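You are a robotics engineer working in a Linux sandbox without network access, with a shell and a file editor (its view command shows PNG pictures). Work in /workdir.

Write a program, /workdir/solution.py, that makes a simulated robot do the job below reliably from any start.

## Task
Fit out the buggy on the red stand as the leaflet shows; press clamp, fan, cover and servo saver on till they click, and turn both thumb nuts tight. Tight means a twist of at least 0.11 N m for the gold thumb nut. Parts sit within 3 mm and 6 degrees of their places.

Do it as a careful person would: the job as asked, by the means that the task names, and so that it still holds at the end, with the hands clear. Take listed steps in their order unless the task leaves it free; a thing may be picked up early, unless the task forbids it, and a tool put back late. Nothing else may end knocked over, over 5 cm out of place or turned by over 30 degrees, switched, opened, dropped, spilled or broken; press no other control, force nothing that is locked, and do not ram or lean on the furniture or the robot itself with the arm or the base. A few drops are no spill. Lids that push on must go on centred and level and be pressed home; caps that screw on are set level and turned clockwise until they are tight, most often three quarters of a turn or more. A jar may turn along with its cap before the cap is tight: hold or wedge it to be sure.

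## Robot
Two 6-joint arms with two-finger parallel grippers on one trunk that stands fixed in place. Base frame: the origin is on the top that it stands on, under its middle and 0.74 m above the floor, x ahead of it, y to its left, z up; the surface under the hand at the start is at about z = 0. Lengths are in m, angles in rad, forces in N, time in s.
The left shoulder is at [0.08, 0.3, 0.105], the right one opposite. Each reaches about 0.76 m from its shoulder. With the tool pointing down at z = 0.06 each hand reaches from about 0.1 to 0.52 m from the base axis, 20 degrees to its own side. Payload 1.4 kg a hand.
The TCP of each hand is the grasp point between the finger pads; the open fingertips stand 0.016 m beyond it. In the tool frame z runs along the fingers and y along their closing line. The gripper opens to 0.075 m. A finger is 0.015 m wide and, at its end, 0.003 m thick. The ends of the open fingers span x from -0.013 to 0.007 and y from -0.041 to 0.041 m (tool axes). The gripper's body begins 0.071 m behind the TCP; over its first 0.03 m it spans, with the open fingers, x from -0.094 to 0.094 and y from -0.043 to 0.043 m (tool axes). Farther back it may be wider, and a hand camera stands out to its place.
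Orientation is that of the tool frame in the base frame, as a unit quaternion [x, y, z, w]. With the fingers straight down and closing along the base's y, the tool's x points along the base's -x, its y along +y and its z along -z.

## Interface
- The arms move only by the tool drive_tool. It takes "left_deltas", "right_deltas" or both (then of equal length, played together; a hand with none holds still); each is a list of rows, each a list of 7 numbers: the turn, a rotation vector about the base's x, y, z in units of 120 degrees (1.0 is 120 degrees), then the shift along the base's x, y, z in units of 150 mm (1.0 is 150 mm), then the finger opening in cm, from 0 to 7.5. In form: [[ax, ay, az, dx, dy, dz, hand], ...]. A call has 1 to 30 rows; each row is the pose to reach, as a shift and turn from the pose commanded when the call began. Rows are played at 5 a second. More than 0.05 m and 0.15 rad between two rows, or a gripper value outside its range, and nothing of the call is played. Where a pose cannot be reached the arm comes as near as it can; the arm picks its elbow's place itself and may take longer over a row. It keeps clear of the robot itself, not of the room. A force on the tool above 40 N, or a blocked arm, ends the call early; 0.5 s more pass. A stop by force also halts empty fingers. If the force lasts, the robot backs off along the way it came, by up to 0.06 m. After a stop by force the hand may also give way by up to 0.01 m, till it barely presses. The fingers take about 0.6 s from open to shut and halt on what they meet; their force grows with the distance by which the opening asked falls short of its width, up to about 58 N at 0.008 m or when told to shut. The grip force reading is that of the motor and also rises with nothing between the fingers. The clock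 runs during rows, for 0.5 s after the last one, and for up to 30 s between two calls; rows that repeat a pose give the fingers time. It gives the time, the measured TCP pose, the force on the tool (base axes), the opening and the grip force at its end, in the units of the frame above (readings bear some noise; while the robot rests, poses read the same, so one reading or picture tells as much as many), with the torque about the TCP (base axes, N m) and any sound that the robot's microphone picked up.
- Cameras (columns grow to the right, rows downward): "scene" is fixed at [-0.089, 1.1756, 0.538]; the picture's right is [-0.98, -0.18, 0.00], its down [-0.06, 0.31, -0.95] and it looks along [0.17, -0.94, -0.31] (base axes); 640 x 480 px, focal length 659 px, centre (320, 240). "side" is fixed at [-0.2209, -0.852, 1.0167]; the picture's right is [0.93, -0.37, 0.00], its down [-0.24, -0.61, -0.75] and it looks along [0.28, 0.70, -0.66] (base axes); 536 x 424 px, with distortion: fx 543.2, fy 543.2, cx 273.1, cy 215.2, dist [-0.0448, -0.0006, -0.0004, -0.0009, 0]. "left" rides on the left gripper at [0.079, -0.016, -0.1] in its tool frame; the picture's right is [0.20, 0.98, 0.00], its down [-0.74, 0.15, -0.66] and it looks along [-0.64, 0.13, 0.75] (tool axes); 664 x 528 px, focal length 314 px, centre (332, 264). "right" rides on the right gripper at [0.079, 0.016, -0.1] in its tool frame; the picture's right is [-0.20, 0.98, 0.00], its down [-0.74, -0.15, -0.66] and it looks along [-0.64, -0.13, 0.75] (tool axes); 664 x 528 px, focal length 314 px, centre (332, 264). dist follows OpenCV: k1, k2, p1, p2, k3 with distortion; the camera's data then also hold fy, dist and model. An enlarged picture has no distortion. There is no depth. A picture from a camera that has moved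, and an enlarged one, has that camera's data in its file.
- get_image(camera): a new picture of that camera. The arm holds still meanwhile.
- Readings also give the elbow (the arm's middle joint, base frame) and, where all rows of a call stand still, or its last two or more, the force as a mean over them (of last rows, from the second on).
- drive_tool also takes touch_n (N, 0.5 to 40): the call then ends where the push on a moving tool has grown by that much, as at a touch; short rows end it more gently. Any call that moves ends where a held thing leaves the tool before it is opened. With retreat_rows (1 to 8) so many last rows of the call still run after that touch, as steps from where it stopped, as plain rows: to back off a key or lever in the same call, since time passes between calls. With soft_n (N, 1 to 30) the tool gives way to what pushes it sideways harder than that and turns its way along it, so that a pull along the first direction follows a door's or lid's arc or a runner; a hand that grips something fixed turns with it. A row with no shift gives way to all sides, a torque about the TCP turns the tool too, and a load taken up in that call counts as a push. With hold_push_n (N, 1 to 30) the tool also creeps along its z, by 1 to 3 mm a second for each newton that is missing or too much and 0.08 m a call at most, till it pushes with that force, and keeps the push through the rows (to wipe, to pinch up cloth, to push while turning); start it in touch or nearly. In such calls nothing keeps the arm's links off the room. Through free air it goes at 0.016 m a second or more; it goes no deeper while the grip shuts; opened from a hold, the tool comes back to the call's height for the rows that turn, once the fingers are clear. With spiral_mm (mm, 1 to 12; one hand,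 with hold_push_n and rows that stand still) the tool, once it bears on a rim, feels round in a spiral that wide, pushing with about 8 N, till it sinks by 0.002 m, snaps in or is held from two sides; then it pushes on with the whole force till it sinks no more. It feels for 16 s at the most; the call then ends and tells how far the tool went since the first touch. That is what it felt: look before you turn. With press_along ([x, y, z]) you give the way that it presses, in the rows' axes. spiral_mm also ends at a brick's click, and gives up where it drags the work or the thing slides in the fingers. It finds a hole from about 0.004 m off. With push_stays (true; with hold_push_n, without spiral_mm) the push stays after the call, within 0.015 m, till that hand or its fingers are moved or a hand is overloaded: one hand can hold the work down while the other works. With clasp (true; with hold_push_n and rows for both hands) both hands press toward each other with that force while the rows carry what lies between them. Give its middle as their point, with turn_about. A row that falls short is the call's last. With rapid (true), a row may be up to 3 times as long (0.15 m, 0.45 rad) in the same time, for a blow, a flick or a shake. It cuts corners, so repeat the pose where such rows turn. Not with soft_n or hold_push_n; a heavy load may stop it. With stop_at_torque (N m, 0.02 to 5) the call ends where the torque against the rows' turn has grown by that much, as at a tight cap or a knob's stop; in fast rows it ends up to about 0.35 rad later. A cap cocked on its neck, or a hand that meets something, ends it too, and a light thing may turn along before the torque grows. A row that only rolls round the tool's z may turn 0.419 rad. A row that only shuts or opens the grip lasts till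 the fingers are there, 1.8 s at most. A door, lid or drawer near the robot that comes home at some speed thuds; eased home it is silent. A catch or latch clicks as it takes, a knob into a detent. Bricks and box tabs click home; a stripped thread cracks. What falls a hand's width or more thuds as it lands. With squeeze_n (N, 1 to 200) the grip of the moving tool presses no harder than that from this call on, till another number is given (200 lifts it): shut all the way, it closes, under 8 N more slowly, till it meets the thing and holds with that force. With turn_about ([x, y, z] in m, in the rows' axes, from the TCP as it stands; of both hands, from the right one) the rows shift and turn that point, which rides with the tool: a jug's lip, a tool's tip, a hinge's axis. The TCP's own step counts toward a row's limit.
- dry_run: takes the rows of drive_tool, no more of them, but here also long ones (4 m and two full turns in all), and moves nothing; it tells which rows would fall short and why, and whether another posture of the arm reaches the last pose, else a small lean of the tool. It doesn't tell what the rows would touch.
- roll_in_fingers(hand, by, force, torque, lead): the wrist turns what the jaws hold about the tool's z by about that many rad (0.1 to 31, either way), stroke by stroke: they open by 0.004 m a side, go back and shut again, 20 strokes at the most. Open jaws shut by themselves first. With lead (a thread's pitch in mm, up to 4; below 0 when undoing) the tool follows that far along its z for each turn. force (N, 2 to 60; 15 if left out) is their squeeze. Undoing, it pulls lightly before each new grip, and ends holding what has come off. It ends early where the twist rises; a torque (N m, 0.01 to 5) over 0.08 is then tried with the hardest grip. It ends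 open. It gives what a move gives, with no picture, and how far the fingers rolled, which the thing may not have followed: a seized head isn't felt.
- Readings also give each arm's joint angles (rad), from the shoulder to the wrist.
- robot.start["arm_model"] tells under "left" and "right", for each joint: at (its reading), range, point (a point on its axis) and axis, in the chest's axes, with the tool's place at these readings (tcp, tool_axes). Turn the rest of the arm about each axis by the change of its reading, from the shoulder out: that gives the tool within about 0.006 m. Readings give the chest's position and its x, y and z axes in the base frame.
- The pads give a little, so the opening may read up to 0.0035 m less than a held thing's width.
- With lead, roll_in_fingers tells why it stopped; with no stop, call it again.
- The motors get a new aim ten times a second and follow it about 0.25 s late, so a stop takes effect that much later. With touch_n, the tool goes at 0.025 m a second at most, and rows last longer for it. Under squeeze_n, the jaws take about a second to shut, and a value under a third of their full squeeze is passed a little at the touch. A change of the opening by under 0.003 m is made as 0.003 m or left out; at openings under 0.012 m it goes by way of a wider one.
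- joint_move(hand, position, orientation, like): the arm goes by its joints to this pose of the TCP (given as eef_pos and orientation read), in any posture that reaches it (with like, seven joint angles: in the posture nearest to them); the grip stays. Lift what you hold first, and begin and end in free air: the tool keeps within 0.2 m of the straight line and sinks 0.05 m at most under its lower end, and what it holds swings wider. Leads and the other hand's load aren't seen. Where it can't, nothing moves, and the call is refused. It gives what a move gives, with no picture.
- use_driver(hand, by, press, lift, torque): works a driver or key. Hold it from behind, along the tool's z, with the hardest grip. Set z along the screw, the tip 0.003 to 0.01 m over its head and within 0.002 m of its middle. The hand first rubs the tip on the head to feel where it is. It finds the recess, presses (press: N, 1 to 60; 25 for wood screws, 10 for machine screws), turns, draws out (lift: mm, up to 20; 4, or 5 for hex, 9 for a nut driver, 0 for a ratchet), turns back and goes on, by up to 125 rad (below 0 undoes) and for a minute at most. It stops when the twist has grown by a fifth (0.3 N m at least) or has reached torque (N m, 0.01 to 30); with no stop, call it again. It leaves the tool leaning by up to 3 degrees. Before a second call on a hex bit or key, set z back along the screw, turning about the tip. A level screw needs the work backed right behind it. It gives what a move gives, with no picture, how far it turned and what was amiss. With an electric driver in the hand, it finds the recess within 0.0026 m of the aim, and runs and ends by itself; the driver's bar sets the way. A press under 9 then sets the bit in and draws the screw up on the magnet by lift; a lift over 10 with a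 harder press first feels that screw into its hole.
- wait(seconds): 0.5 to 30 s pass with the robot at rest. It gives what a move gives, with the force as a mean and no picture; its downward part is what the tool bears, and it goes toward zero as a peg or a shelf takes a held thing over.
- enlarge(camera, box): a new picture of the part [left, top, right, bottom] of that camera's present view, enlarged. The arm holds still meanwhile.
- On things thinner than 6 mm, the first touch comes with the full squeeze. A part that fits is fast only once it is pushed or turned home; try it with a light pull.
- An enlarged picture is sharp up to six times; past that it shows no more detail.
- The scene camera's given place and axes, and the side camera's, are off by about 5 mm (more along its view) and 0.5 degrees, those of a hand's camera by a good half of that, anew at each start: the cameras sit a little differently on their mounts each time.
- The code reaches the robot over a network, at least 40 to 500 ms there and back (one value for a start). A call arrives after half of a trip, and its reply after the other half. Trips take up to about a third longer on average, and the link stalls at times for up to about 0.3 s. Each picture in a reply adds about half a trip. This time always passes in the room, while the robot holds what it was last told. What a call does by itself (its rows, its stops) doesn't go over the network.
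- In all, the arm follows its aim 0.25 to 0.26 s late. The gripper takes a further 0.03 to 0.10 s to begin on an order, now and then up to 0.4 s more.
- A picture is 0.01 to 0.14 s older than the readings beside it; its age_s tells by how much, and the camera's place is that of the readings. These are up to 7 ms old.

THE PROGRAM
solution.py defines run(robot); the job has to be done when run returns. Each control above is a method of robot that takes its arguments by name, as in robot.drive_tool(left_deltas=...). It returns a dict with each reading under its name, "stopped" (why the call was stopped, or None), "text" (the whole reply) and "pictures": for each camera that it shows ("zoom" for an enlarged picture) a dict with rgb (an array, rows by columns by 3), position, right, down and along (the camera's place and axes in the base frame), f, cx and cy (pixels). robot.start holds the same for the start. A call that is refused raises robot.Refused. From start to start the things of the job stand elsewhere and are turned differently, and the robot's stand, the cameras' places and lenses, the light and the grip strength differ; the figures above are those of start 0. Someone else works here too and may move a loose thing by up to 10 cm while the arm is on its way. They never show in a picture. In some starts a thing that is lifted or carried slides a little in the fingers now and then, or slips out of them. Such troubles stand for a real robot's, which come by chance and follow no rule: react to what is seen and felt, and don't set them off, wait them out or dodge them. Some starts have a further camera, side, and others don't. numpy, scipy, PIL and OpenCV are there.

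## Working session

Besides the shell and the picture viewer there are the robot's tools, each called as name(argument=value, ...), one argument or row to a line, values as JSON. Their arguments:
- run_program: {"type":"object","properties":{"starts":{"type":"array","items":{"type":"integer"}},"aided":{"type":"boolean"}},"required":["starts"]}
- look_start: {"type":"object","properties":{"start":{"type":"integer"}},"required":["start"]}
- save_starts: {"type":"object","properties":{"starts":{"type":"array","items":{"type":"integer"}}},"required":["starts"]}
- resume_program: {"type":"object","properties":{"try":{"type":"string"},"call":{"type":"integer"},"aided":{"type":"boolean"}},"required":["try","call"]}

Start 0 reads:
clock: 0.0
left_eef_pos: [0.3984, 0.2944, 0.1198]
left_orientation: [-0.001, 1.0, -0.006, -0.003]
left_force: [0.3, -0.2, 0.3]
left_wrist_torque: [-0.01, 0.0, 0.0]
left_opening: 0.075
left_gripper_force: 0.1
left_joint angles: [0.01, 0.436, 0.0, 1.311, 1.398, 1.559, 0.012]
left_elbow: [0.192, 0.299, 0.344]
right_eef_pos: [0.3946, -0.2951, 0.1251]
right_orientation: [0.002, 1.0, 0.005, -0.017]
right_force: [0.7, 0.2, 0.1]
right_wrist_torque: [-0.03, 0.02, 0.01]
right_opening: 0.075
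right_gripper_force: 0.0
right_joint angles: [0.009, 0.452, 0.0, 1.276, 1.447, 1.56, 0.012]
right_elbow: [0.195, -0.2991, 0.3431]
chest position: [0.0001, 0.0001, 0.1049]
chest axes: [[1.0, 0.0, 0.0], [0.0, 1.0, 0.0], [0.0, 0.0, 1.0]]
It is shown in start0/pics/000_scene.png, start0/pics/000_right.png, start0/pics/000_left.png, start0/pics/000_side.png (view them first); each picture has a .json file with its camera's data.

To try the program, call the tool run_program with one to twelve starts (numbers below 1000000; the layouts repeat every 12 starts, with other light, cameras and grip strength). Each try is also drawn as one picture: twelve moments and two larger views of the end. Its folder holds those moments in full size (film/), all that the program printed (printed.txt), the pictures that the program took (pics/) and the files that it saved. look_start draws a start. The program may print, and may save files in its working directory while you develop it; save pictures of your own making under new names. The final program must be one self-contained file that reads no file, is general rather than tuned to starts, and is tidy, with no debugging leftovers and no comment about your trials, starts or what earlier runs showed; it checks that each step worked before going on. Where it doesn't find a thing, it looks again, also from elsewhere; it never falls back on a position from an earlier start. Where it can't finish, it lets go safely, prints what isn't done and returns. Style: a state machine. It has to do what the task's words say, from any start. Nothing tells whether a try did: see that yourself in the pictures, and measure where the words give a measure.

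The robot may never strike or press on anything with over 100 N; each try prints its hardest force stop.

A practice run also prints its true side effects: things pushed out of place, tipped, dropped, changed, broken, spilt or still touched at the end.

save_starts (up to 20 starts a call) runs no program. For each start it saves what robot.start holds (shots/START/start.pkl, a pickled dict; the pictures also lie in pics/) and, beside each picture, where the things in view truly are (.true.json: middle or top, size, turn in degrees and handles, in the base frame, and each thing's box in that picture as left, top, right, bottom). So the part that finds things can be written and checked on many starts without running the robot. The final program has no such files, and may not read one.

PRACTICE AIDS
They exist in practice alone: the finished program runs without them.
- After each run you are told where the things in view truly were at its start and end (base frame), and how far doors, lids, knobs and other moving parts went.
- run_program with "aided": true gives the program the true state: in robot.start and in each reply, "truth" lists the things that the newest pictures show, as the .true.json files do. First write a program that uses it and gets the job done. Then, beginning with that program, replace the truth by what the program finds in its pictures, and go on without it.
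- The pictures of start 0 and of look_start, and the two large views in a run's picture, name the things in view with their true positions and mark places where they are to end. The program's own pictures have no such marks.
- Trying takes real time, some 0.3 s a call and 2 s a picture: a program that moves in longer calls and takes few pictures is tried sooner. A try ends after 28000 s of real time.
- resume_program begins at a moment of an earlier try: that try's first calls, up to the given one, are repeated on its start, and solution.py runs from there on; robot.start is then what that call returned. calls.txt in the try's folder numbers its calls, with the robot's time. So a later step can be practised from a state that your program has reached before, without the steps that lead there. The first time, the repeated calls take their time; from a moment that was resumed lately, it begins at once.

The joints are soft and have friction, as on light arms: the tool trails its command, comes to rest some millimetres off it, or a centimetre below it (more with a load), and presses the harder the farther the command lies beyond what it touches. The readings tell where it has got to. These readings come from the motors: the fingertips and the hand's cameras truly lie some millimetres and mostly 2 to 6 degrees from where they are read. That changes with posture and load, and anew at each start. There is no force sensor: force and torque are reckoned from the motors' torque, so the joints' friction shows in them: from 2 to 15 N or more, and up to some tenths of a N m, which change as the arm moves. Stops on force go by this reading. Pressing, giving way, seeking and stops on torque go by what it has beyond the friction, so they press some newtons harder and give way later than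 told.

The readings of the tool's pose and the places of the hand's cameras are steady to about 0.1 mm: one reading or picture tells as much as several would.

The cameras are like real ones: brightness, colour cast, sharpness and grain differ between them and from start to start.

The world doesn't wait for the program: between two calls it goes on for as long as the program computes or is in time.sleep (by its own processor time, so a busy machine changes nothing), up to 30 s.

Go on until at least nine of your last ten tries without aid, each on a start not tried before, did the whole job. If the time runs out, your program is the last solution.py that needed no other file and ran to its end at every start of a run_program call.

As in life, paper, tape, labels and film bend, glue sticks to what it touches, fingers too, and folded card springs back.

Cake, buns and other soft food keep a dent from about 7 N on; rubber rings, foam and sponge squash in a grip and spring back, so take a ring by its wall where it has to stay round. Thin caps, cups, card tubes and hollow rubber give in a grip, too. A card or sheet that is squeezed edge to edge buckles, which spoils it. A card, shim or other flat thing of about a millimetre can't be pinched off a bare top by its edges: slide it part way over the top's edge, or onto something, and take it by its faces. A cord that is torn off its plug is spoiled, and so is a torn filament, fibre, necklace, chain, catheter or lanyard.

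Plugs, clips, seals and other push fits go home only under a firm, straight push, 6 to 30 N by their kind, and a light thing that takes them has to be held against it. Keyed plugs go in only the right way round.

```bash
cd /workdir; ls -laR . | head -50; nproc; free -g; python3 -c "import sys, numpy, scipy, cv2, PIL; print(sys.version, numpy.__version__, scipy.__version__, cv2.__version__, PIL.__version__)"; pip list 2>/dev/null | head -80
```

```text
.:
total 16
drwxr-xr-x  4 agent agent 4096 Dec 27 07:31 .
drwxr-xr-x 22 root  root  4096 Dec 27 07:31 ..
drwxr-xr-x  2 agent agent 4096 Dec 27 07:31 pics
drwxr-xr-x  3 agent agent 4096 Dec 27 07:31 start0

./pics:
total 8
drwxr-xr-x 2 agent agent 4096 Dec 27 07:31 .
drwxr-xr-x 4 agent agent 4096 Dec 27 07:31 ..

./start0:
total 12
drwxr-xr-x 3 agent agent 4096 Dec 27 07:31 .
drwxr-xr-x 4 agent agent 4096 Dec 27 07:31 ..
drwxr-xr-x 2 agent agent 4096 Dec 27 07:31 pics

./start0/pics:
total 1732
drwxr-xr-x 2 agent agent   4096 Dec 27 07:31 .
drwxr-xr-x 3 agent agent   4096 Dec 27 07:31 ..
-rw-r--r-- 1 agent agent    196 Jan  1  1970 000_left.json
-rw-r--r-- 1 agent agent 512059 Jan  1  1970 000_left.png
-rw-r--r-- 1 agent agent    199 Jan  1  1970 000_right.json
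-rw-r--r-- 1 agent agent 420144 Jan  1  1970 000_right.png
-rw-r--r-- 1 agent agent    196 Jan  1  1970 000_scene.json
-rw-r--r-- 1 agent agent 470598 Jan  1  1970 000_scene.png
-rw-r--r-- 1 agent agent    277 Jan  1  1970 000_side.json
-rw-r--r-- 1 agent agent 339243 Jan  1  1970 000_side.png
2
               total        used        free      shared  buff/cache   available
Mem:               3           0           3           0           0           3
Swap:              0           0           0
3.13.15 (main, Aug  5 2026, 12:25:43) [GCC 15.3.0] 2.3.5 1.16.1 4.12.0 12.3.0
```

View /workdir/start0/pics/000_scene.png

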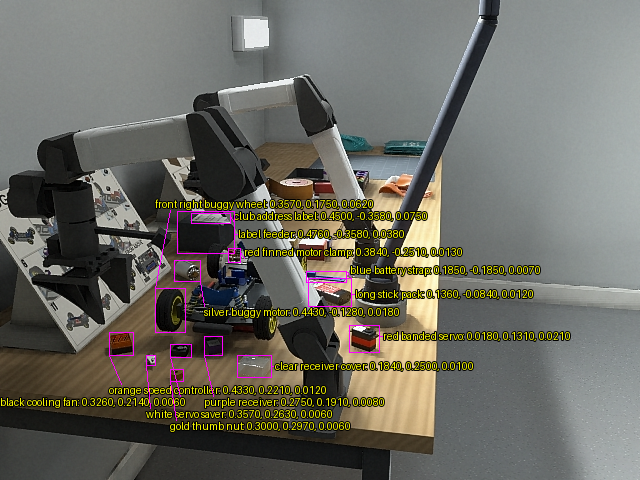

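View /workdir/start0/pics/000_right.png

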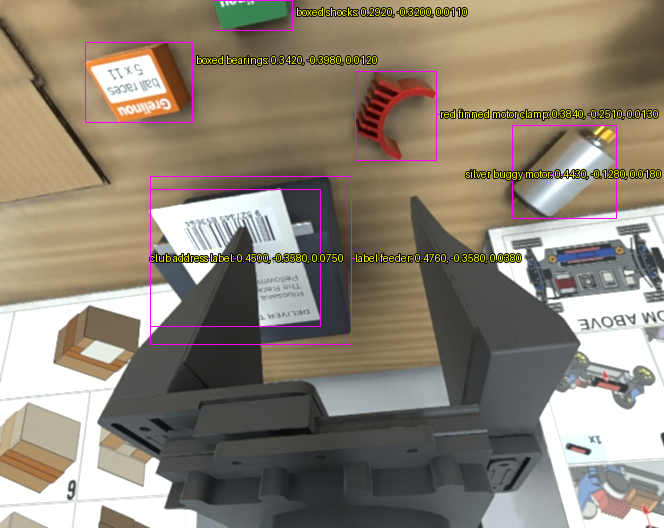

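View /workdir/start0/pics/000_left.png

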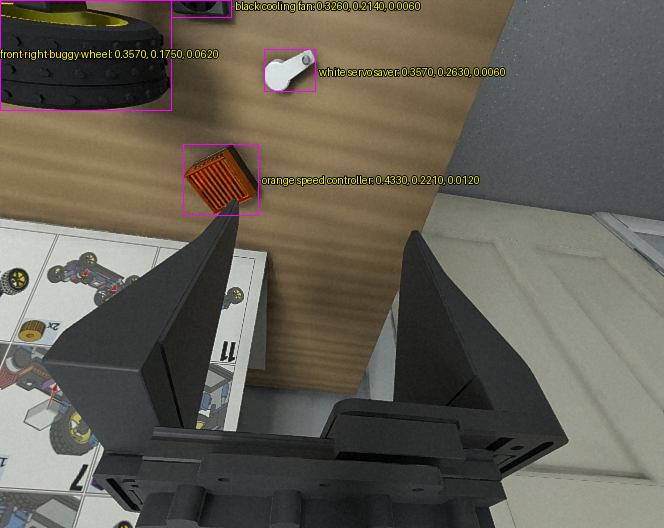

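View /workdir/start0/pics/000_side.png

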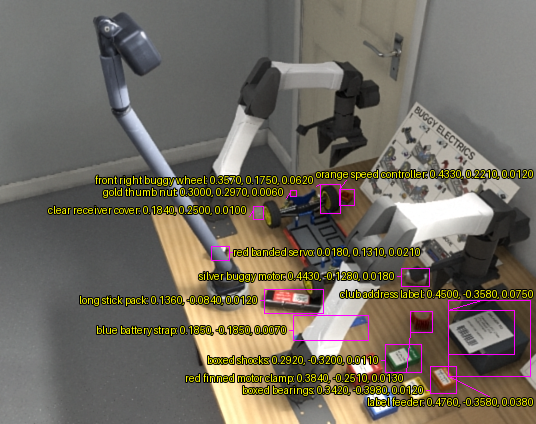

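save_starts(
  starts=[0,1,2,3,4,5,6,7,8,9,10,11],
)

```text
shots/0: start.pkl, pics/000_scene.true.json, pics/000_right.true.json, pics/000_left.true.json, pics/000_side.true.json
shots/1: start.pkl, pics/000_scene.true.json, pics/000_right.true.json, pics/000_left.true.json, pics/000_side.true.json
shots/2: start.pkl, pics/000_scene.true.json, pics/000_right.true.json, pics/000_left.true.json, pics/000_side.true.json
shots/3: start.pkl, pics/000_scene.true.json, pics/000_right.true.json, pics/000_left.true.json, pics/000_side.true.json
shots/4: start.pkl, pics/000_scene.true.json, pics/000_right.true.json, pics/000_left.true.json, pics/000_side.true.json
shots/5: start.pkl, pics/000_scene.true.json, pics/000_right.true.json, pics/000_left.true.json, pics/000_side.true.json
shots/6: start.pkl, pics/000_scene.true.json, pics/000_right.true.json, pics/000_left.true.json, pics/000_side.true.json
shots/7: start.pkl, pics/000_scene.true.json, pics/000_right.true.json, pics/000_left.true.json, pics/000_side.true.json
shots/8: start.pkl, pics/000_scene.true.json, pics/000_right.true.json, pics/000_left.true.json, pics/000_side.true.json
shots/9: start.pkl, pics/000_scene.true.json, pics/000_right.true.json, pics/000_left.true.json, pics/000_side.true.json
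shots/10: start.pkl, pics/000_scene.true.json, pics/000_right.true.json, pics/000_left.true.json, pics/000_side.true.json
shots/11: start.pkl, pics/000_scene.true.json, pics/000_right.true.json, pics/000_left.true.json, pics/000_side.true.json
```

```bash
cd /workdir; cat start0/pics/*.json; which gcc g++ cc; python3 -m pip list 2>/dev/null; python3 -c "import matplotlib" ; python3 -c "import torch"; python3 -c "import sklearn"; python3 -c "import numba"; df -h .
```

```text
{"position": [0.32, 0.2788, 0.2211], "right": [-0.2055, 0.9786, -0.0093], "down": [0.7421, 0.162, 0.6505], "along": [0.6381, 0.1269, -0.7595], "f": 313.8, "cx": 332.0, "cy": 264.0, "age_s": 0.051}{"position": [0.3195, -0.2793, 0.2275], "right": [0.2058, 0.9786, 0.004], "down": [0.7601, -0.1625, 0.6292], "along": [0.6164, -0.1265, -0.7772], "f": 313.8, "cx": 332.0, "cy": 264.0, "age_s": 0.037}{"position": [-0.089, 1.1756, 0.538], "right": [-0.9842, -0.177, 0.0], "down": [-0.0552, 0.3071, -0.9501], "along": [0.1681, -0.9351, -0.312], "f": 659.4, "cx": 320.0, "cy": 240.0, "age_s": 0.045}{"position": [-0.2209, -0.852, 1.0167], "right": [0.9282, -0.3722, 0.0], "down": [-0.2444, -0.6094, -0.7542], "along": [0.2807, 0.7, -0.6566], "f": 543.2, "cx": 273.1, "cy": 215.2, "fy": 543.2, "dist": [-0.0448, -0.0006, -0.0004, -0.0009, 0], "model": "radial", "age_s": 0.032}Filesystem      Size  Used Avail Use% Mounted on
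/dev/vda        252G  1.4G   80G   2% /which: no gcc in (/usr/local/sbin:/usr/local/bin:/usr/sbin:/usr/bin:/sbin:/bin)
which: no g++ in (/usr/local/sbin:/usr/local/bin:/usr/sbin:/usr/bin:/sbin:/bin)
which: no cc in (/usr/local/sbin:/usr/local/bin:/usr/sbin:/usr/bin:/sbin:/bin)
Traceback (most recent call last):
  File "<string>", line 1, in <module>
    import matplotlib
ModuleNotFoundError: No module named 'matplotlib'
Traceback (most recent call last):
  File "<string>", line 1, in <module>
    import torch
ModuleNotFoundError: No module named 'torch'
Traceback (most recent call last):
  File "<string>", line 1, in <module>
    import sklearn
ModuleNotFoundError: No module named 'sklearn'
Traceback (most recent call last):
  File "<string>", line 1, in <module>
    import numba
ModuleNotFoundError: No module named 'numba'
```

```bash
cd /workdir; ls shots/0 shots/0/pics; for c in scene right left side; do echo $c; cat shots/0/pics/000_$c.true.json; echo; done; python3 -c "
import pickle
s=pickle.load(open('shots/0/start.pkl','rb'))
for k,v in s.items():
    if k=='pictures':
        for c,p in v.items(): print(c,{a:(b if a!='rgb' else b.shape) for a,b in p.items()})
    else: print(k,':',v)
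"
```

```text
shots/0:
pics
start.pkl

shots/0/pics:
000_left.json
000_left.png
000_left.true.json
000_right.json
000_right.png
000_right.true.json
000_scene.json
000_scene.png
000_scene.true.json
000_side.json
000_side.png
000_side.true.json
scene
{"time_s": 0.0, "things": [{"name": "silver buggy motor", "centre": [0.443, -0.128, 0.018], "size": [0.064, 0.036, 0.036], "yaw": 143.0, "tilt": 0, "foot_top_z": [0.0, 0.036], "box": [174, 260, 200, 281]}, {"name": "orange speed controller", "centre": [0.433, 0.221, 0.012], "size": [0.034, 0.034, 0.023], "yaw": -56.0, "tilt": 0, "foot_top_z": [0.0, 0.023], "box": [109, 332, 133, 355]}, {"name": "purple receiver", "centre": [0.275, 0.191, 0.008], "size": [0.024, 0.036, 0.016], "yaw": -146.0, "tilt": 0, "foot_top_z": [0.0, 0.016], "box": [204, 336, 222, 355]}, {"name": "red banded servo", "centre": [0.018, 0.131, 0.021], "size": [0.02, 0.054, 0.042], "yaw": -117.0, "tilt": 0, "foot_top_z": [0.0, 0.042], "box": [349, 325, 379, 352]}, {"name": "long stick pack", "centre": [0.136, -0.084, 0.012], "size": [0.135, 0.047, 0.024], "yaw": 150.0, "tilt": 0, "foot_top_z": [0.0, 0.024], "box": [308, 278, 351, 306]}, {"name": "blue battery strap", "centre": [0.185, -0.185, 0.007], "size": [0.178, 0.02, 0.014], "yaw": -3.0, "tilt": 0, "foot_top_z": [0.0, 0.014], "box": [306, 271, 346, 282]}, {"name": "red finned motor clamp", "centre": [0.384, -0.251, 0.013], "size": [0.044, 0.026, 0.034], "yaw": -30.0, "tilt": 90, "foot_top_z": [0.0, 0.026], "box": [228, 248, 240, 262]}, {"name": "black cooling fan", "centre": [0.326, 0.214, 0.006], "size": [0.028, 0.028, 0.011], "yaw": 95.0, "tilt": 0, "foot_top_z": [0.0, 0.011], "box": [170, 344, 191, 357]}, {"name": "clear receiver cover", "centre": [0.184, 0.25, 0.01], "size": [0.034, 0.046, 0.019], "yaw":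 82.0, "tilt": 0, "foot_top_z": [0.0, 0.019], "box": [237, 355, 271, 377]}, {"name": "white servo saver", "centre": [0.357, 0.263, 0.006], "size": [0.032, 0.015, 0.012], "yaw": -55.0, "tilt": 0, "foot_top_z": [0.0, 0.012], "box": [146, 355, 155, 365]}, {"name": "gold thumb nut", "centre": [0.3, 0.297, 0.006], "size": [0.02, 0.02, 0.012], "yaw": 148.0, "tilt": 0, "foot_top_z": [0.0, 0.012], "box": [170, 369, 183, 381]}, {"name": "club address label", "centre": [0.45, -0.358, 0.075], "size": [0.076, 0.114, 0.0], "yaw": -90.0, "tilt": 0, "foot_top_z": [0.075, 0.076], "box": [191, 213, 230, 223]}, {"name": "label feeder", "centre": [0.476, -0.358, 0.038], "size": [0.12, 0.118, 0.075], "yaw": -90.0, "tilt": 0, "foot_top_z": [0.0, 0.075], "box": [177, 211, 234, 253]}, {"name": "front right buggy wheel", "centre": [0.357, 0.175, 0.062], "moves": "turns", "axis": [1.0, 0.0, 0.0], "pivot": [0.357, 0.175, 0.062], "now": -0.0, "shut_open": [0.0, 360.0], "box": [155, 288, 185, 332]}, {"name": "boxed shocks", "centre": [0.292, -0.32, 0.011], "size": [0.036, 0.066, 0.022], "yaw": -90.0, "tilt": 0, "foot_top_z": [0.0, 0.022]}, {"name": "boxed bearings", "centre": [0.342, -0.398, 0.012], "size": [0.04, 0.032, 0.024], "yaw": -90.0, "tilt": 0, "foot_top_z": [0.0, 0.024]}]}
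right
{"time_s": 0.0, "things": [{"name": "silver buggy motor", "centre": [0.443, -0.128, 0.018], "size": [0.064, 0.036, 0.036], "yaw": 143.0, "tilt": 0, "foot_top_z": [0.0, 0.036], "box": [512, 125, 616, 218]}, {"name": "orange speed controller", "centre": [0.433, 0.221, 0.012], "size": [0.034, 0.034, 0.023], "yaw": -56.0, "tilt": 0, "foot_top_z": [0.0, 0.023]}, {"name": "purple receiver", "centre": [0.275, 0.191, 0.008], "size": [0.024, 0.036, 0.016], "yaw": -146.0, "tilt": 0, "foot_top_z": [0.0, 0.016]}, {"name": "red banded servo", "centre": [0.018, 0.131, 0.021], "size": [0.02, 0.054, 0.042], "yaw": -117.0, "tilt": 0, "foot_top_z": [0.0, 0.042]}, {"name": "long stick pack", "centre": [0.136, -0.084, 0.012], "size": [0.135, 0.047, 0.024], "yaw": 150.0, "tilt": 0, "foot_top_z": [0.0, 0.024]}, {"name": "blue battery strap", "centre": [0.185, -0.185, 0.007], "size": [0.178, 0.02, 0.014], "yaw": -3.0, "tilt": 0, "foot_top_z": [0.0, 0.014]}, {"name": "red finned motor clamp", "centre": [0.384, -0.251, 0.013], "size": [0.044, 0.026, 0.034], "yaw": -30.0, "tilt": 90, "foot_top_z": [0.0, 0.026], "box": [355, 71, 436, 160]}, {"name": "black cooling fan", "centre": [0.326, 0.214, 0.006], "size": [0.028, 0.028, 0.011], "yaw": 95.0, "tilt": 0, "foot_top_z": [0.0, 0.011]}, {"name": "clear receiver cover", "centre": [0.184, 0.25, 0.01], "size": [0.034, 0.046, 0.019], "yaw": 82.0, "tilt": 0, "foot_top_z": [0.0, 0.019]}, {"name": "white servo saver", "centre": [0.357, 0.263, 0.006], "size": [0.032, 0.015, 0.012], "yaw": -55.0, "tilt": 0, "foot_top_z": [0.0, 0.012]}, {"name": "gold thumb nut", "centre": [0.3, 0.297, 0.006], "size": [0.02, 0.02, 0.012], "yaw": 148.0, "tilt": 0, "foot_top_z": [0.0, 0.012]}, {"name": "club address label", "centre": [0.45, -0.358, 0.075], "size": [0.076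, 0.114, 0.0], "yaw": -90.0, "tilt": 0, "foot_top_z": [0.075, 0.076], "box": [150, 189, 320, 326]}, {"name": "label feeder", "centre": [0.476, -0.358, 0.038], "size": [0.12, 0.118, 0.075], "yaw": -90.0, "tilt": 0, "foot_top_z": [0.0, 0.075], "box": [150, 176, 351, 344]}, {"name": "front right buggy wheel", "centre": [0.357, 0.175, 0.062], "moves": "turns", "axis": [1.0, 0.0, 0.0], "pivot": [0.357, 0.175, 0.062], "now": -0.0, "shut_open": [0.0, 360.0]}, {"name": "boxed shocks", "centre": [0.292, -0.32, 0.011], "size": [0.036, 0.066, 0.022], "yaw": -90.0, "tilt": 0, "foot_top_z": [0.0, 0.022], "box": [213, 0, 292, 30]}, {"name": "boxed bearings", "centre": [0.342, -0.398, 0.012], "size": [0.04, 0.032, 0.024], "yaw": -90.0, "tilt": 0, "foot_top_z": [0.0, 0.024], "box": [85, 42, 192, 122]}]}
left
{"time_s": 0.0, "things": [{"name": "silver buggy motor", "centre": [0.443, -0.128, 0.018], "size": [0.064, 0.036, 0.036], "yaw": 143.0, "tilt": 0, "foot_top_z": [0.0, 0.036]}, {"name": "orange speed controller", "centre": [0.433, 0.221, 0.012], "size": [0.034, 0.034, 0.023], "yaw": -56.0, "tilt": 0, "foot_top_z": [0.0, 0.023], "box": [183, 144, 258, 215]}, {"name": "purple receiver", "centre": [0.275, 0.191, 0.008], "size": [0.024, 0.036, 0.016], "yaw": -146.0, "tilt": 0, "foot_top_z": [0.0, 0.016]}, {"name": "red banded servo", "centre": [0.018, 0.131, 0.021], "size": [0.02, 0.054, 0.042], "yaw": -117.0, "tilt": 0, "foot_top_z": [0.0, 0.042]}, {"name": "long stick pack", "centre": [0.136, -0.084, 0.012], "size": [0.135, 0.047, 0.024], "yaw": 150.0, "tilt": 0, "foot_top_z": [0.0, 0.024]}, {"name": "blue battery strap", "centre": [0.185, -0.185, 0.007], "size": [0.178, 0.02, 0.014], "yaw": -3.0, "tilt": 0, "foot_top_z": [0.0, 0.014]}, {"name": "red finned motor clamp", "centre": [0.384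, -0.251, 0.013], "size": [0.044, 0.026, 0.034], "yaw": -30.0, "tilt": 90, "foot_top_z": [0.0, 0.026]}, {"name": "black cooling fan", "centre": [0.326, 0.214, 0.006], "size": [0.028, 0.028, 0.011], "yaw": 95.0, "tilt": 0, "foot_top_z": [0.0, 0.011], "box": [171, 0, 231, 17]}, {"name": "clear receiver cover", "centre": [0.184, 0.25, 0.01], "size": [0.034, 0.046, 0.019], "yaw": 82.0, "tilt": 0, "foot_top_z": [0.0, 0.019]}, {"name": "white servo saver", "centre": [0.357, 0.263, 0.006], "size": [0.032, 0.015, 0.012], "yaw": -55.0, "tilt": 0, "foot_top_z": [0.0, 0.012], "box": [264, 49, 315, 91]}, {"name": "gold thumb nut", "centre": [0.3, 0.297, 0.006], "size": [0.02, 0.02, 0.012], "yaw": 148.0, "tilt": 0, "foot_top_z": [0.0, 0.012]}, {"name": "club address label", "centre": [0.45, -0.358, 0.075], "size": [0.076, 0.114, 0.0], "yaw": -90.0, "tilt": 0, "foot_top_z": [0.075, 0.076]}, {"name": "label feeder", "centre": [0.476, -0.358, 0.038], "size": [0.12, 0.118, 0.075], "yaw": -90.0, "tilt": 0, "foot_top_z": [0.0, 0.075]}, {"name": "front right buggy wheel", "centre": [0.357, 0.175, 0.062], "moves": "turns", "axis": [1.0, 0.0, 0.0], "pivot": [0.357, 0.175, 0.062], "now": -0.0, "shut_open": [0.0, 360.0], "box": [0, 0, 171, 110]}, {"name": "boxed shocks", "centre": [0.292, -0.32, 0.011], "size": [0.036, 0.066, 0.022], "yaw": -90.0, "tilt": 0, "foot_top_z": [0.0, 0.022]}, {"name": "boxed bearings", "centre": [0.342, -0.398, 0.012], "size": [0.04, 0.032, 0.024], "yaw": -90.0, "tilt": 0, "foot_top_z": [0.0, 0.024]}]}
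side
{"time_s": 0.0, "things": [{"name": "silver buggy motor", "centre": [0.443, -0.128, 0.018], "size": [0.064, 0.036, 0.036], "yaw": 143.0, "tilt": 0, "foot_top_z": [0.0, 0.036], "box": [401, 268, 429, 286]}, {"name": "orange speed controller", "centre": [0.433, 0.221, 0.012], "size": [0.034, 0.034, 0.023], "yaw": -56.0, "tilt": 0, "foot_top_z": [0.0, 0.023], "box": [339, 189, 354, 205]}, {"name": "purple receiver", "centre": [0.275, 0.191, 0.008], "size": [0.024, 0.036, 0.016], "yaw": -146.0, "tilt": 0, "foot_top_z": [0.0, 0.016]}, {"name": "red banded servo", "centre": [0.018, 0.131, 0.021], "size": [0.02, 0.054, 0.042], "yaw": -117.0, "tilt": 0, "foot_top_z": [0.0, 0.042], "box": [211, 246, 229, 260]}, {"name": "long stick pack", "centre": [0.136, -0.084, 0.012], "size": [0.135, 0.047, 0.024], "yaw": 150.0, "tilt": 0, "foot_top_z": [0.0, 0.024], "box": [264, 289, 323, 313]}, {"name": "blue battery strap", "centre": [0.185, -0.185, 0.007], "size": [0.178, 0.02, 0.014], "yaw": -3.0, "tilt": 0, "foot_top_z": [0.0, 0.014], "box": [293, 315, 368, 340]}, {"name": "red finned motor clamp", "centre": [0.384, -0.251, 0.013], "size": [0.044, 0.026, 0.034], "yaw": -30.0, "tilt": 90, "foot_top_z": [0.0, 0.026], "box": [410, 311, 432, 332]}, {"name": "black cooling fan", "centre": [0.326, 0.214, 0.006], "size": [0.028, 0.028, 0.011], "yaw": 95.0, "tilt": 0, "foot_top_z": [0.0, 0.011]}, {"name": "clear receiver cover", "centre": [0.184, 0.25, 0.01], "size": [0.034, 0.046, 0.019], "yaw": 82.0, "tilt": 0, "foot_top_z": [0.0, 0.019], "box": [253, 206, 263, 219]}, {"name": "white servo saver", "centre": [0.357, 0.263, 0.006], "size": [0.032, 0.015, 0.012], "yaw": -55.0, "tilt": 0, "foot_top_z": [0.0, 0.012]}, {"name": "gold thumb nut", "centre": [0.3, 0.297, 0.006], "size": [0.02, 0.02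, 0.012], "yaw": 148.0, "tilt": 0, "foot_top_z": [0.0, 0.012], "box": [290, 190, 296, 196]}, {"name": "club address label", "centre": [0.45, -0.358, 0.075], "size": [0.076, 0.114, 0.0], "yaw": -90.0, "tilt": 0, "foot_top_z": [0.075, 0.076], "box": [448, 310, 514, 354]}, {"name": "label feeder", "centre": [0.476, -0.358, 0.038], "size": [0.12, 0.118, 0.075], "yaw": -90.0, "tilt": 0, "foot_top_z": [0.0, 0.075], "box": [448, 300, 530, 376]}, {"name": "front right buggy wheel", "centre": [0.357, 0.175, 0.062], "moves": "turns", "axis": [1.0, 0.0, 0.0], "pivot": [0.357, 0.175, 0.062], "now": -0.0, "shut_open": [0.0, 360.0], "box": [320, 184, 340, 213]}, {"name": "boxed shocks", "centre": [0.292, -0.32, 0.011], "size": [0.036, 0.066, 0.022], "yaw": -90.0, "tilt": 0, "foot_top_z": [0.0, 0.022], "box": [385, 344, 421, 372]}, {"name": "boxed bearings", "centre": [0.342, -0.398, 0.012], "size": [0.04, 0.032, 0.024], "yaw": -90.0, "tilt": 0, "foot_top_z": [0.0, 0.024], "box": [430, 366, 456, 393]}]}
stopped : None
text : clock: 0.0
left_eef_pos: [0.3984, 0.2944, 0.1198]
left_orientation: [-0.001, 1.0, -0.006, -0.003]
left_force: [0.3, -0.2, 0.3]
left_wrist_torque: [-0.01, 0.0, 0.0]
left_opening: 0.075
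left_gripper_force: 0.1
left_joint angles: [0.01, 0.436, 0.0, 1.311, 1.398, 1.559, 0.012]
left_elbow: [0.192, 0.299, 0.344]
right_eef_pos: [0.3946, -0.2951, 0.1251]
right_orientation: [0.002, 1.0, 0.005, -0.017]
right_force: [0.7, 0.2, 0.1]
right_wrist_torque: [-0.03, 0.02, 0.01]
right_opening: 0.075
right_gripper_force: 0.0
right_joint angles: [0.009, 0.452, 0.0, 1.276, 1.447, 1.56, 0.012]
right_elbow: [0.195, -0.2991, 0.3431]
chest position: [0.0001, 0.0001, 0.1049]
chest axes: [[1.0, 0.0, 0.0], [0.0, 1.0, 0.0], [0.0, 0.0, 1.0]]
clock : 0.0
left_eef_pos : [0.3984, 0.2944, 0.1198]
left_orientation : [-0.001, 1.0, -0.006, -0.003]
left_force : [0.3, -0.2, 0.3]
left_wrist_torque : [-0.01, 0.0, 0.0]
left_opening : 0.075
left_gripper_force : 0.1
left_joint angles : [0.01, 0.436, 0.0, 1.311, 1.398, 1.559, 0.012]
left_elbow : [0.192, 0.299, 0.344]
right_eef_pos : [0.3946, -0.2951, 0.1251]
right_orientation : [0.002, 1.0, 0.005, -0.017]
right_force : [0.7, 0.2, 0.1]
right_wrist_torque : [-0.03, 0.02, 0.01]
right_opening : 0.075
right_gripper_force : 0.0
right_joint angles : [0.009, 0.452, 0.0, 1.276, 1.447, 1.56, 0.012]
right_elbow : [0.195, -0.2991, 0.3431]
chest position : [0.0001, 0.0001, 0.1049]
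chest axes : [[1.0, 0.0, 0.0], [0.0, 1.0, 0.0], [0.0, 0.0, 1.0]]
scene {'position': array([-0.089 ,  1.1756,  0.538 ]), 'right': array([-0.9842, -0.177 ,  0.    ]), 'down': array([-0.0552,  0.3071, -0.9501]), 'along': array([ 0.1681, -0.9351, -0.312 ]), 'f': 659.4, 'cx': 320.0, 'cy': 240.0, 'age_s': 0.045, 'rgb': (480, 640, 3)}
right {'position': array([ 0.3195, -0.2793,  0.2275]), 'right': array([0.2058, 0.9786, 0.004 ]), 'down': array([ 0.7601, -0.1625,  0.6292]), 'along': array([ 0.6164, -0.1265, -0.7772]), 'f': 313.8, 'cx': 332.0, 'cy': 264.0, 'age_s': 0.037, 'rgb': (528, 664, 3)}
left {'position': array([0.32  , 0.2788, 0.2211]), 'right': array([-0.2055,  0.9786, -0.0093]), 'down': array([0.7421, 0.162 , 0.6505]), 'along': array([ 0.6381,  0.1269, -0.7595]), 'f': 313.8, 'cx': 332.0, 'cy': 264.0, 'age_s': 0.051, 'rgb': (528, 664, 3)}
side {'position': array([-0.2209, -0.852 ,  1.0167]), 'right': array([ 0.9282, -0.3722,  0.    ]), 'down': array([-0.2444, -0.6094, -0.7542]), 'along': array([ 0.2807,  0.7   , -0.6566]), 'f': 543.2, 'cx': 273.1, 'cy': 215.2, 'fy': 543.2, 'dist': array([-0.0448, -0.0006, -0.0004, -0.0009,  0.    ]), 'model': 'radial', 'age_s': 0.032, 'rgb': (424, 536, 3)}
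arm_model : {'left': {'at': [0.0096, 0.43703, 0.0, 1.31127, 1.39766, 1.5591, 0.01169], 'range': [[-2.58309, 3.01942], [-1.53589, 2.05949], [0.0, 0.0], [0.03491, 3.05433], [-1.53589, 1.53589], [0.03491, 3.10669], [-2.05949, 2.05949]], 'point': [[0.06, 0.3, -0.0409], [0.08, 0.2998, 0.0], [0.08, 0.2998, 0.0], [0.1917, 0.2987, 0.2392], [0.4434, 0.2963, 0.255], [0.4826, 0.2959, 0.1809], [0.443, 0.2959, 0.1457]], 'axis': [[0.0, 0.0, -1.0], [0.0096, 1.0, 0.0], [0.0, 0.0, 0.0], [0.0096, 1.0, 0.0], [0.0096, 1.0, 0.0], [0.9999, -0.0096, -0.0043], [0.0044, 0.0117, 0.9999]], 'slides': [False, False, False, False, False, False, False], 'tcp': [0.3984, 0.2943, 0.0149], 'tool_axes': [[-1.0, -0.0021, 0.0044], [-0.0022, 0.9999, -0.0117], [-0.0044, -0.0117, -0.9999]]}, 'right': {'at': [0.0082, 0.45152, 0.0, 1.27514, 1.4474, 1.56015, 0.01152], 'range': [[-2.58309, 3.01942], [-1.53589, 2.05949], [0.0, 0.0], [0.03491, 3.05433], [-1.53589, 1.53589], [0.03491, 3.10669], [-2.05949, 2.05949]], 'point': [[0.06, -0.3, -0.0409], [0.08, -0.2998, 0.0], [0.08, -0.2998, 0.0], [0.1952, -0.2989, 0.2376], [0.4465, -0.2968, 0.2588], [0.4836, -0.2966, 0.1836], [0.443, -0.2965, 0.1496]], 'axis': [[0.0, 0.0, 1.0], [-0.0081, 1.0, 0.0], [0.0, 0.0, 0.0], [-0.0081, 1.0, 0.0], [-0.0081, 1.0, 0.0], [-0.9994, -0.0081, 0.0326], [-0.0326, 0.0104, -0.9994]], 'slides': [False, False, False, False, False, False, False], 'tcp': [0.3947, -0.295, 0.0201], 'tool_axes': [[-0.9995, 0.0034, 0.0327], [0.0037, 0.9999, 0.0103], [-0.0326, 0.0104, -0.9994]]}}
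```

```bash
cd /workdir; python3 -c "
import json,cv2,numpy as np,glob,os
for i in range(12):
    t=json.load(open(f'shots/{i}/pics/000_scene.true.json'))
    print('---',i, json.load(open(f'shots/{i}/pics/000_scene.json'))['position'])
    for th in t['things']:
        print('  ',th['name'],th['centre'],th.get('size'),th.get('yaw'),th.get('tilt'),th.get('axis',''))
for cam in ['scene','side']:
  for k in range(2):
    ims=[cv2.imread(f'shots/{i}/pics/000_{cam}.png') for i in range(6*k,6*k+6)]
    ims=[cv2.resize(im,(640,480)) if im is not None else np.zeros((480,640,3),np.uint8) for im in ims]
    cv2.imwrite(f'pics/m_{cam}{k}.png',np.vstack([np.hstack(ims[:3]),np.hstack(ims[3:])]))
"
```

```text
--- 0 [-0.089, 1.1756, 0.538]
   silver buggy motor [0.443, -0.128, 0.018] [0.064, 0.036, 0.036] 143.0 0 
   orange speed controller [0.433, 0.221, 0.012] [0.034, 0.034, 0.023] -56.0 0 
   purple receiver [0.275, 0.191, 0.008] [0.024, 0.036, 0.016] -146.0 0 
   red banded servo [0.018, 0.131, 0.021] [0.02, 0.054, 0.042] -117.0 0 
   long stick pack [0.136, -0.084, 0.012] [0.135, 0.047, 0.024] 150.0 0 
   blue battery strap [0.185, -0.185, 0.007] [0.178, 0.02, 0.014] -3.0 0 
   red finned motor clamp [0.384, -0.251, 0.013] [0.044, 0.026, 0.034] -30.0 90 
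   black cooling fan [0.326, 0.214, 0.006] [0.028, 0.028, 0.011] 95.0 0 
   clear receiver cover [0.184, 0.25, 0.01] [0.034, 0.046, 0.019] 82.0 0 
   white servo saver [0.357, 0.263, 0.006] [0.032, 0.015, 0.012] -55.0 0 
   gold thumb nut [0.3, 0.297, 0.006] [0.02, 0.02, 0.012] 148.0 0 
   club address label [0.45, -0.358, 0.075] [0.076, 0.114, 0.0] -90.0 0 
   label feeder [0.476, -0.358, 0.038] [0.12, 0.118, 0.075] -90.0 0 
   front right buggy wheel [0.357, 0.175, 0.062] None None None [1.0, 0.0, 0.0]
   boxed shocks [0.292, -0.32, 0.011] [0.036, 0.066, 0.022] -90.0 0 
   boxed bearings [0.342, -0.398, 0.012] [0.04, 0.032, 0.024] -90.0 0 
--- 1 [0.11, 1.1087, 0.3565]
   silver buggy motor [0.455, 0.148, 0.018] [0.064, 0.036, 0.036] -167.0 0 
   orange speed controller [0.244, 0.513, 0.012] [0.034, 0.034, 0.023] -131.0 0 
   purple receiver [0.397, 0.503, 0.008] [0.024, 0.036, 0.016] -142.0 0 
   red banded servo [0.103, 0.458, 0.021] [0.02, 0.054, 0.042] 74.0 0 
   long stick pack [0.174, 0.192, 0.012] [0.135, 0.047, 0.024] 21.0 0 
   blue battery strap [0.19, -0.003, 0.007] [0.178, 0.02, 0.014] 2.0 0 
   red finned motor clamp [0.338, 0.099, 0.013] [0.044, 0.026, 0.034] 31.0 90 
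   black cooling fan [0.428, 0.413, 0.006] [0.028, 0.028, 0.011] -154.0 0 
   clear receiver cover [0.351, 0.564, 0.01] [0.034, 0.046, 0.019] -74.0 0 
   white servo saver [0.207, 0.367, 0.006] [0.032, 0.015, 0.012] 165.0 0 
   gold thumb nut [0.128, 0.082, 0.006] [0.02, 0.02, 0.012] -42.0 0 
   gold thumb nut [0.178, 0.471, 0.006] [0.02, 0.02, 0.012] 115.0 0 
   brown spares carton left top flap [0.414, -0.285, 0.008] None None None [0.0, 1.0, -0.03]
   brown spares carton front top flap [0.418, -0.315, 0.002] None None None [0.0, -1.0, 0.0]
   brown spares carton left wall [0.332, -0.285, 0.008] None None None [-1.0, 0.0, 0.0]
   boxed bearings [0.392, -0.148, 0.012] [0.04, 0.032, 0.024] -90.0 0 
--- 2 [-0.1249, 1.1077, 0.6465]
   silver buggy motor [0.51, -0.198, 0.018] [0.064, 0.036, 0.036] 6.0 0 
   orange speed controller [0.37, 0.212, 0.012] [0.034, 0.034, 0.023] -88.0 0 
   purple receiver [0.411, 0.029, 0.008] [0.024, 0.036, 0.016] -6.0 0 
   red banded servo [0.305, 0.271, 0.021] [0.02, 0.054, 0.042] 104.0 0 
   long stick pack [0.249, -0.122, 0.012] [0.135, 0.047, 0.024] 34.0 0 
   blue battery strap [0.235, -0.237, 0.007] [0.178, 0.02, 0.014] -17.0 0 
   red finned motor clamp [0.372, -0.17, 0.013] [0.044, 0.026, 0.034] 90.0 90 
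   black cooling fan [0.296, 0.189, 0.006] [0.028, 0.028, 0.011] 7.0 0 
   white servo saver [0.12, -0.069, 0.006] [0.032, 0.015, 0.012] -152.0 0 
   gold thumb nut [0.061, -0.07, 0.006] [0.02, 0.02, 0.012] -77.0 0 
   gold thumb nut [0.044, 0.109, 0.006] [0.02, 0.02, 0.012] 3.0 0 
   club address label [0.45, -0.358, 0.075] [0.076, 0.114, 0.0] -90.0 0 
   label feeder [0.476, -0.358, 0.038] [0.12, 0.118, 0.075] -90.0 0 
   front right buggy wheel [0.357, 0.175, 0.062] None None None [1.0, 0.0, 0.0]
   boxed shocks [0.292, -0.32, 0.011] [0.036, 0.066, 0.022] -90.0 0 
   boxed bearings [0.342, -0.398, 0.012] [0.04, 0.032, 0.024] -90.0 0 
--- 3 [-0.0537, -0.0733, 1.0354]
   silver buggy motor [0.49, 0.076, 0.018] [0.064, 0.036, 0.036] -179.0 0 
   orange speed controller [0.362, 0.163, 0.012] [0.034, 0.034, 0.023] -133.0 0 
   purple receiver [0.412, 0.23, 0.008] [0.024, 0.036, 0.016] -97.0 0 
   red banded servo [0.209, 0.221, 0.021] [0.02, 0.054, 0.042] -179.0 0 
   long stick pack [0.348, -0.134, 0.012] [0.135, 0.047, 0.024] 48.0 0 
   blue battery strap [0.199, -0.113, 0.007] [0.178, 0.02, 0.014] 98.0 0 
   red finned motor clamp [0.606, -0.146, 0.013] [0.044, 0.026, 0.034] 64.0 90 
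   black cooling fan [0.482, 0.179, 0.006] [0.028, 0.028, 0.011] -144.0 0 
   clear receiver cover [0.111, 0.157, 0.01] [0.034, 0.046, 0.019] 55.0 0 
   white servo saver [0.146, 0.067, 0.006] [0.032, 0.015, 0.012] 165.0 0 
   gold thumb nut [0.423, 0.015, 0.006] [0.02, 0.02, 0.012] 0.0 0 
   gold thumb nut [0.463, -0.11, 0.006] [0.02, 0.02, 0.012] -52.0 0 
   boxed shocks [0.342, -0.32, 0.011] [0.036, 0.066, 0.022] -90.0 0 
   club address label [0.5, -0.358, 0.075] [0.076, 0.114, 0.0] -90.0 0 
   front right buggy wheel [0.407, 0.175, 0.062] None None None [1.0, 0.0, 0.0]
   boxed bearings [0.392, -0.398, 0.012] [0.04, 0.032, 0.024] -90.0 0 
--- 4 [0.2361, 0.8308, 0.4508]
   silver buggy motor [0.417, -0.024, 0.018] [0.064, 0.036, 0.036] -165.0 0 
   orange speed controller [0.138, 0.213, 0.012] [0.034, 0.034, 0.023] -74.0 0 
   purple receiver [0.193, 0.297, 0.008] [0.024, 0.036, 0.016] 110.0 0 
   red banded servo [0.112, 0.112, 0.021] [0.02, 0.054, 0.042] 19.0 0 
   long stick pack [0.219, -0.136, 0.012] [0.135, 0.047, 0.024] -152.0 0 
   blue battery strap [0.308, -0.226, 0.007] [0.178, 0.02, 0.014] 2.0 0 
   red finned motor clamp [0.377, -0.158, 0.013] [0.044, 0.026, 0.034] -132.0 90 
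   black cooling fan [0.424, 0.037, 0.006] [0.028, 0.028, 0.011] 70.0 0 
   clear receiver cover [0.295, 0.213, 0.01] [0.034, 0.046, 0.019] -12.0 0 
   white servo saver [0.342, 0.301, 0.006] [0.032, 0.015, 0.012] 34.0 0 
   gold thumb nut [0.194, 0.167, 0.006] [0.02, 0.02, 0.012] -55.0 0 
   gold thumb nut [0.11, -0.102, 0.006] [0.02, 0.02, 0.012] 74.0 0 
   club address label [0.45, -0.358, 0.075] [0.076, 0.114, 0.0] -90.0 0 
   label feeder [0.476, -0.358, 0.038] [0.12, 0.118, 0.075] -90.0 0 
   front right buggy wheel [0.357, 0.175, 0.062] None None None [1.0, 0.0, 0.0]
   boxed shocks [0.292, -0.32, 0.011] [0.036, 0.066, 0.022] -90.0 0 
--- 5 [0.4748, 1.3049, 0.3883]
   silver buggy motor [0.143, 0.093, 0.018] [0.064, 0.036, 0.036] -133.0 0 
   orange speed controller [0.126, 0.421, 0.012] [0.034, 0.034, 0.023] 117.0 0 
   purple receiver [0.438, 0.422, 0.008] [0.024, 0.036, 0.016] 106.0 0 
   red banded servo [0.359, 0.453, 0.021] [0.02, 0.054, 0.042] 141.0 0 
   long stick pack [0.368, 0.073, 0.012] [0.135, 0.047, 0.024] -10.0 0 
   blue battery strap [0.327, -0.099, 0.007] [0.178, 0.02, 0.014] 2.0 0 
   red finned motor clamp [0.405, -0.01, 0.013] [0.044, 0.026, 0.034] 121.0 90 
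   black cooling fan [0.138, 0.229, 0.006] [0.028, 0.028, 0.011] 86.0 0 
   clear receiver cover [0.191, 0.328, 0.01] [0.034, 0.046, 0.019] 161.0 0 
   white servo saver [0.375, 0.396, 0.006] [0.032, 0.015, 0.012] 6.0 0 
   gold thumb nut [0.317, 0.323, 0.006] [0.02, 0.02, 0.012] -103.0 0 
   gold thumb nut [0.419, 0.306, 0.006] [0.02, 0.02, 0.012] 128.0 0 
   front right buggy wheel [0.407, 0.325, 0.062] None None None [1.0, 0.0, 0.0]
   boxed bearings [0.392, -0.248, 0.012] [0.04, 0.032, 0.024] -90.0 0 
   buggy chassis [0.32, 0.204, 0.076] [0.318, 0.146, 0.072] -90.0 0 
   club address label [0.5, -0.208, 0.075] [0.076, 0.114, 0.0] -90.0 0 
--- 6 [0.1547, 0.8401, 0.5465]
   silver buggy motor [0.585, -0.146, 0.018] [0.064, 0.036, 0.036] -88.0 0 
   orange speed controller [0.414, 0.293, 0.012] [0.034, 0.034, 0.023] 170.0 0 
   purple receiver [0.306, 0.354, 0.008] [0.024, 0.036, 0.016] 123.0 0 
   red banded servo [0.277, 0.3, 0.021] [0.02, 0.054, 0.042] 110.0 0 
   long stick pack [0.208, -0.085, 0.012] [0.135, 0.047, 0.024] -11.0 0 
   blue battery strap [0.243, -0.189, 0.007] [0.178, 0.02, 0.014] 21.0 0 
   red finned motor clamp [0.444, 0.004, 0.013] [0.044, 0.026, 0.034] 58.0 90 
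   black cooling fan [0.427, 0.097, 0.006] [0.028, 0.028, 0.011] 42.0 0 
   clear receiver cover [0.188, 0.258, 0.01] [0.034, 0.046, 0.019] -89.0 0 
   white servo saver [0.186, 0.16, 0.006] [0.032, 0.015, 0.012] 58.0 0 
   gold thumb nut [0.272, 0.201, 0.006] [0.02, 0.02, 0.012] 105.0 0 
   front right buggy wheel [0.407, 0.225, 0.062] None None None [1.0, 0.0, 0.0]
   club address label [0.5, -0.308, 0.075] [0.076, 0.114, 0.0] -90.0 0 
   boxed bearings [0.392, -0.348, 0.012] [0.04, 0.032, 0.024] -90.0 0 
   boxed shocks [0.342, -0.27, 0.011] [0.036, 0.066, 0.022] -90.0 0 
   boxed pinions [0.325, -0.348, 0.01] [0.044, 0.04, 0.02] -90.0 0 
--- 7 [0.1295, 1.0503, 0.5053]
   silver buggy motor [0.359, 0.091, 0.018] [0.064, 0.036, 0.036] 157.0 0 
   orange speed controller [0.081, 0.531, 0.012] [0.034, 0.034, 0.023] 8.0 0 
   purple receiver [0.217, 0.322, 0.008] [0.024, 0.036, 0.016] 81.0 0 
   red banded servo [0.454, 0.617, 0.021] [0.02, 0.054, 0.042] -88.0 0 
   long stick pack [0.204, 0.087, 0.012] [0.135, 0.047, 0.024] 1.0 0 
   blue battery strap [0.365, 0.015, 0.007] [0.178, 0.02, 0.014] -6.0 0 
   red finned motor clamp [0.509, 0.189, 0.013] [0.044, 0.026, 0.034] 132.0 90 
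   black cooling fan [0.453, 0.311, 0.006] [0.028, 0.028, 0.011] 99.0 0 
   clear receiver cover [0.554, 0.563, 0.01] [0.034, 0.046, 0.019] 123.0 0 
   white servo saver [0.384, 0.179, 0.006] [0.032, 0.015, 0.012] -169.0 0 
   gold thumb nut [0.287, 0.453, 0.006] [0.02, 0.02, 0.012] -101.0 0 
   gold thumb nut [0.45, 0.227, 0.006] [0.02, 0.02, 0.012] 0.0 0 
   buggy chassis [0.32, 0.304, 0.076] [0.318, 0.146, 0.072] -90.0 0 
   brown spares carton left top flap [0.414, -0.285, 0.008] None None None [0.0, 1.0, -0.03]
   brown spares carton front top flap [0.418, -0.315, 0.002] None None None [0.0, -1.0, 0.0]
   brown spares carton left wall [0.332, -0.285, 0.008] None None None [-1.0, 0.0, 0.0]
--- 8 [0.1443, -0.1927, 0.999]
   silver buggy motor [0.438, -0.06, 0.018] [0.064, 0.036, 0.036] 67.0 0 
   orange speed controller [0.424, 0.298, 0.012] [0.034, 0.034, 0.023] 41.0 0 
   purple receiver [0.434, 0.372, 0.008] [0.024, 0.036, 0.016] -144.0 0 
   red banded servo [0.464, 0.083, 0.021] [0.02, 0.054, 0.042] 83.0 0 
   long stick pack [0.34, -0.095, 0.012] [0.135, 0.047, 0.024] -70.0 0 
   blue battery strap [0.187, -0.148, 0.007] [0.178, 0.02, 0.014] -19.0 0 
   red finned motor clamp [0.529, -0.171, 0.013] [0.044, 0.026, 0.034] -120.0 90 
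   black cooling fan [0.119, 0.233, 0.006] [0.028, 0.028, 0.011] -172.0 0 
   clear receiver cover [0.177, -0.053, 0.01] [0.034, 0.046, 0.019] 113.0 0 
   white servo saver [0.434, 0.227, 0.006] [0.032, 0.015, 0.012] -6.0 0 
   gold thumb nut [0.225, 0.103, 0.006] [0.02, 0.02, 0.012] -11.0 0 
   gold thumb nut [0.327, -0.193, 0.006] [0.02, 0.02, 0.012] -87.0 0 
   front right buggy wheel [0.407, 0.225, 0.062] None None None [1.0, 0.0, 0.0]
   club address label [0.5, -0.308, 0.075] [0.076, 0.114, 0.0] -90.0 0 
   boxed bearings [0.392, -0.348, 0.012] [0.04, 0.032, 0.024] -90.0 0 
   boxed shocks [0.342, -0.27, 0.011] [0.036, 0.066, 0.022] -90.0 0 
--- 9 [0.3474, 0.8239, 0.5244]
   silver buggy motor [0.415, -0.186, 0.018] [0.064, 0.036, 0.036] 94.0 0 
   orange speed controller [0.355, 0.242, 0.012] [0.034, 0.034, 0.023] 103.0 0 
   purple receiver [0.254, 0.342, 0.008] [0.024, 0.036, 0.016] -19.0 0 
   red banded servo [0.074, 0.143, 0.021] [0.02, 0.054, 0.042] -156.0 0 
   long stick pack [0.132, -0.009, 0.012] [0.135, 0.047, 0.024] 101.0 0 
   blue battery strap [0.151, -0.179, 0.007] [0.178, 0.02, 0.014] -14.0 0 
   red finned motor clamp [0.396, -0.059, 0.013] [0.044, 0.026, 0.034] 95.0 90 
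   black cooling fan [0.432, 0.25, 0.006] [0.028, 0.028, 0.011] 71.0 0 
   clear receiver cover [0.211, 0.205, 0.01] [0.034, 0.046, 0.019] -8.0 0 
   white servo saver [0.139, 0.202, 0.006] [0.032, 0.015, 0.012] -157.0 0 
   gold thumb nut [0.015, 0.088, 0.006] [0.02, 0.02, 0.012] -146.0 0 
   club address label [0.45, -0.358, 0.075] [0.076, 0.114, 0.0] -90.0 0 
   label feeder [0.476, -0.358, 0.038] [0.12, 0.118, 0.075] -90.0 0 
   front right buggy wheel [0.357, 0.175, 0.062] None None None [1.0, 0.0, 0.0]
   boxed shocks [0.292, -0.32, 0.011] [0.036, 0.066, 0.022] -90.0 0 
   boxed bearings [0.342, -0.398, 0.012] [0.04, 0.032, 0.024] -90.0 0 
--- 10 [0.1574, 0.8362, 0.3448]
   silver buggy motor [0.412, -0.019, 0.018] [0.064, 0.036, 0.036] 138.0 0 
   orange speed controller [0.307, 0.222, 0.012] [0.034, 0.034, 0.023] 135.0 0 
   purple receiver [0.121, 0.122, 0.008] [0.024, 0.036, 0.016] 110.0 0 
   red banded servo [0.146, 0.234, 0.021] [0.02, 0.054, 0.042] -151.0 0 
   long stick pack [0.186, -0.159, 0.012] [0.135, 0.047, 0.024] -15.0 0 
   blue battery strap [0.191, -0.226, 0.007] [0.178, 0.02, 0.014] 1.0 0 
   red finned motor clamp [0.39, -0.151, 0.013] [0.044, 0.026, 0.034] 117.0 90 
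   black cooling fan [0.352, 0.289, 0.006] [0.028, 0.028, 0.011] 177.0 0 
   clear receiver cover [0.116, -0.006, 0.01] [0.034, 0.046, 0.019] -91.0 0 
   white servo saver [0.178, 0.024, 0.006] [0.032, 0.015, 0.012] -27.0 0 
   gold thumb nut [0.298, 0.284, 0.006] [0.02, 0.02, 0.012] 53.0 0 
   gold thumb nut [0.364, -0.3, 0.006] [0.02, 0.02, 0.012] 135.0 0 
   club address label [0.45, -0.358, 0.075] [0.076, 0.114, 0.0] -90.0 0 
   label feeder [0.476, -0.358, 0.038] [0.12, 0.118, 0.075] -90.0 0 
   front right buggy wheel [0.357, 0.175, 0.062] None None None [1.0, 0.0, 0.0]
   boxed shocks [0.292, -0.32, 0.011] [0.036, 0.066, 0.022] -90.0 0 
--- 11 [0.0369, 1.1327, 0.6422]
   silver buggy motor [0.269, -0.157, 0.018] [0.064, 0.036, 0.036] -8.0 0 
   orange speed controller [0.31, -0.077, 0.012] [0.034, 0.034, 0.023] 32.0 0 
   purple receiver [0.428, 0.025, 0.008] [0.024, 0.036, 0.016] 163.0 0 
   red banded servo [0.185, 0.246, 0.021] [0.02, 0.054, 0.042] -100.0 0 
   long stick pack [0.117, -0.137, 0.012] [0.135, 0.047, 0.024] -33.0 0 
   blue battery strap [0.368, -0.269, 0.007] [0.178, 0.02, 0.014] 89.0 0 
   red finned motor clamp [0.448, -0.23, 0.013] [0.044, 0.026, 0.034] 95.0 90 
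   black cooling fan [0.272, 0.206, 0.006] [0.028, 0.028, 0.011] -175.0 0 
   clear receiver cover [0.162, 0.324, 0.01] [0.034, 0.046, 0.019] -164.0 0 
   white servo saver [0.37, -0.011, 0.006] [0.032, 0.015, 0.012] 55.0 0 
   gold thumb nut [0.378, 0.317, 0.006] [0.02, 0.02, 0.012] -20.0 0 
   gold thumb nut [0.384, -0.087, 0.006] [0.02, 0.02, 0.012] 109.0 0 
   club address label [0.45, -0.358, 0.075] [0.076, 0.114, 0.0] -90.0 0 
   label feeder [0.476, -0.358, 0.038] [0.12, 0.118, 0.075] -90.0 0 
   front right buggy wheel [0.357, 0.175, 0.062] None None None [1.0, 0.0, 0.0]
   boxed shocks [0.292, -0.32, 0.011] [0.036, 0.066, 0.022] -90.0 0 
```

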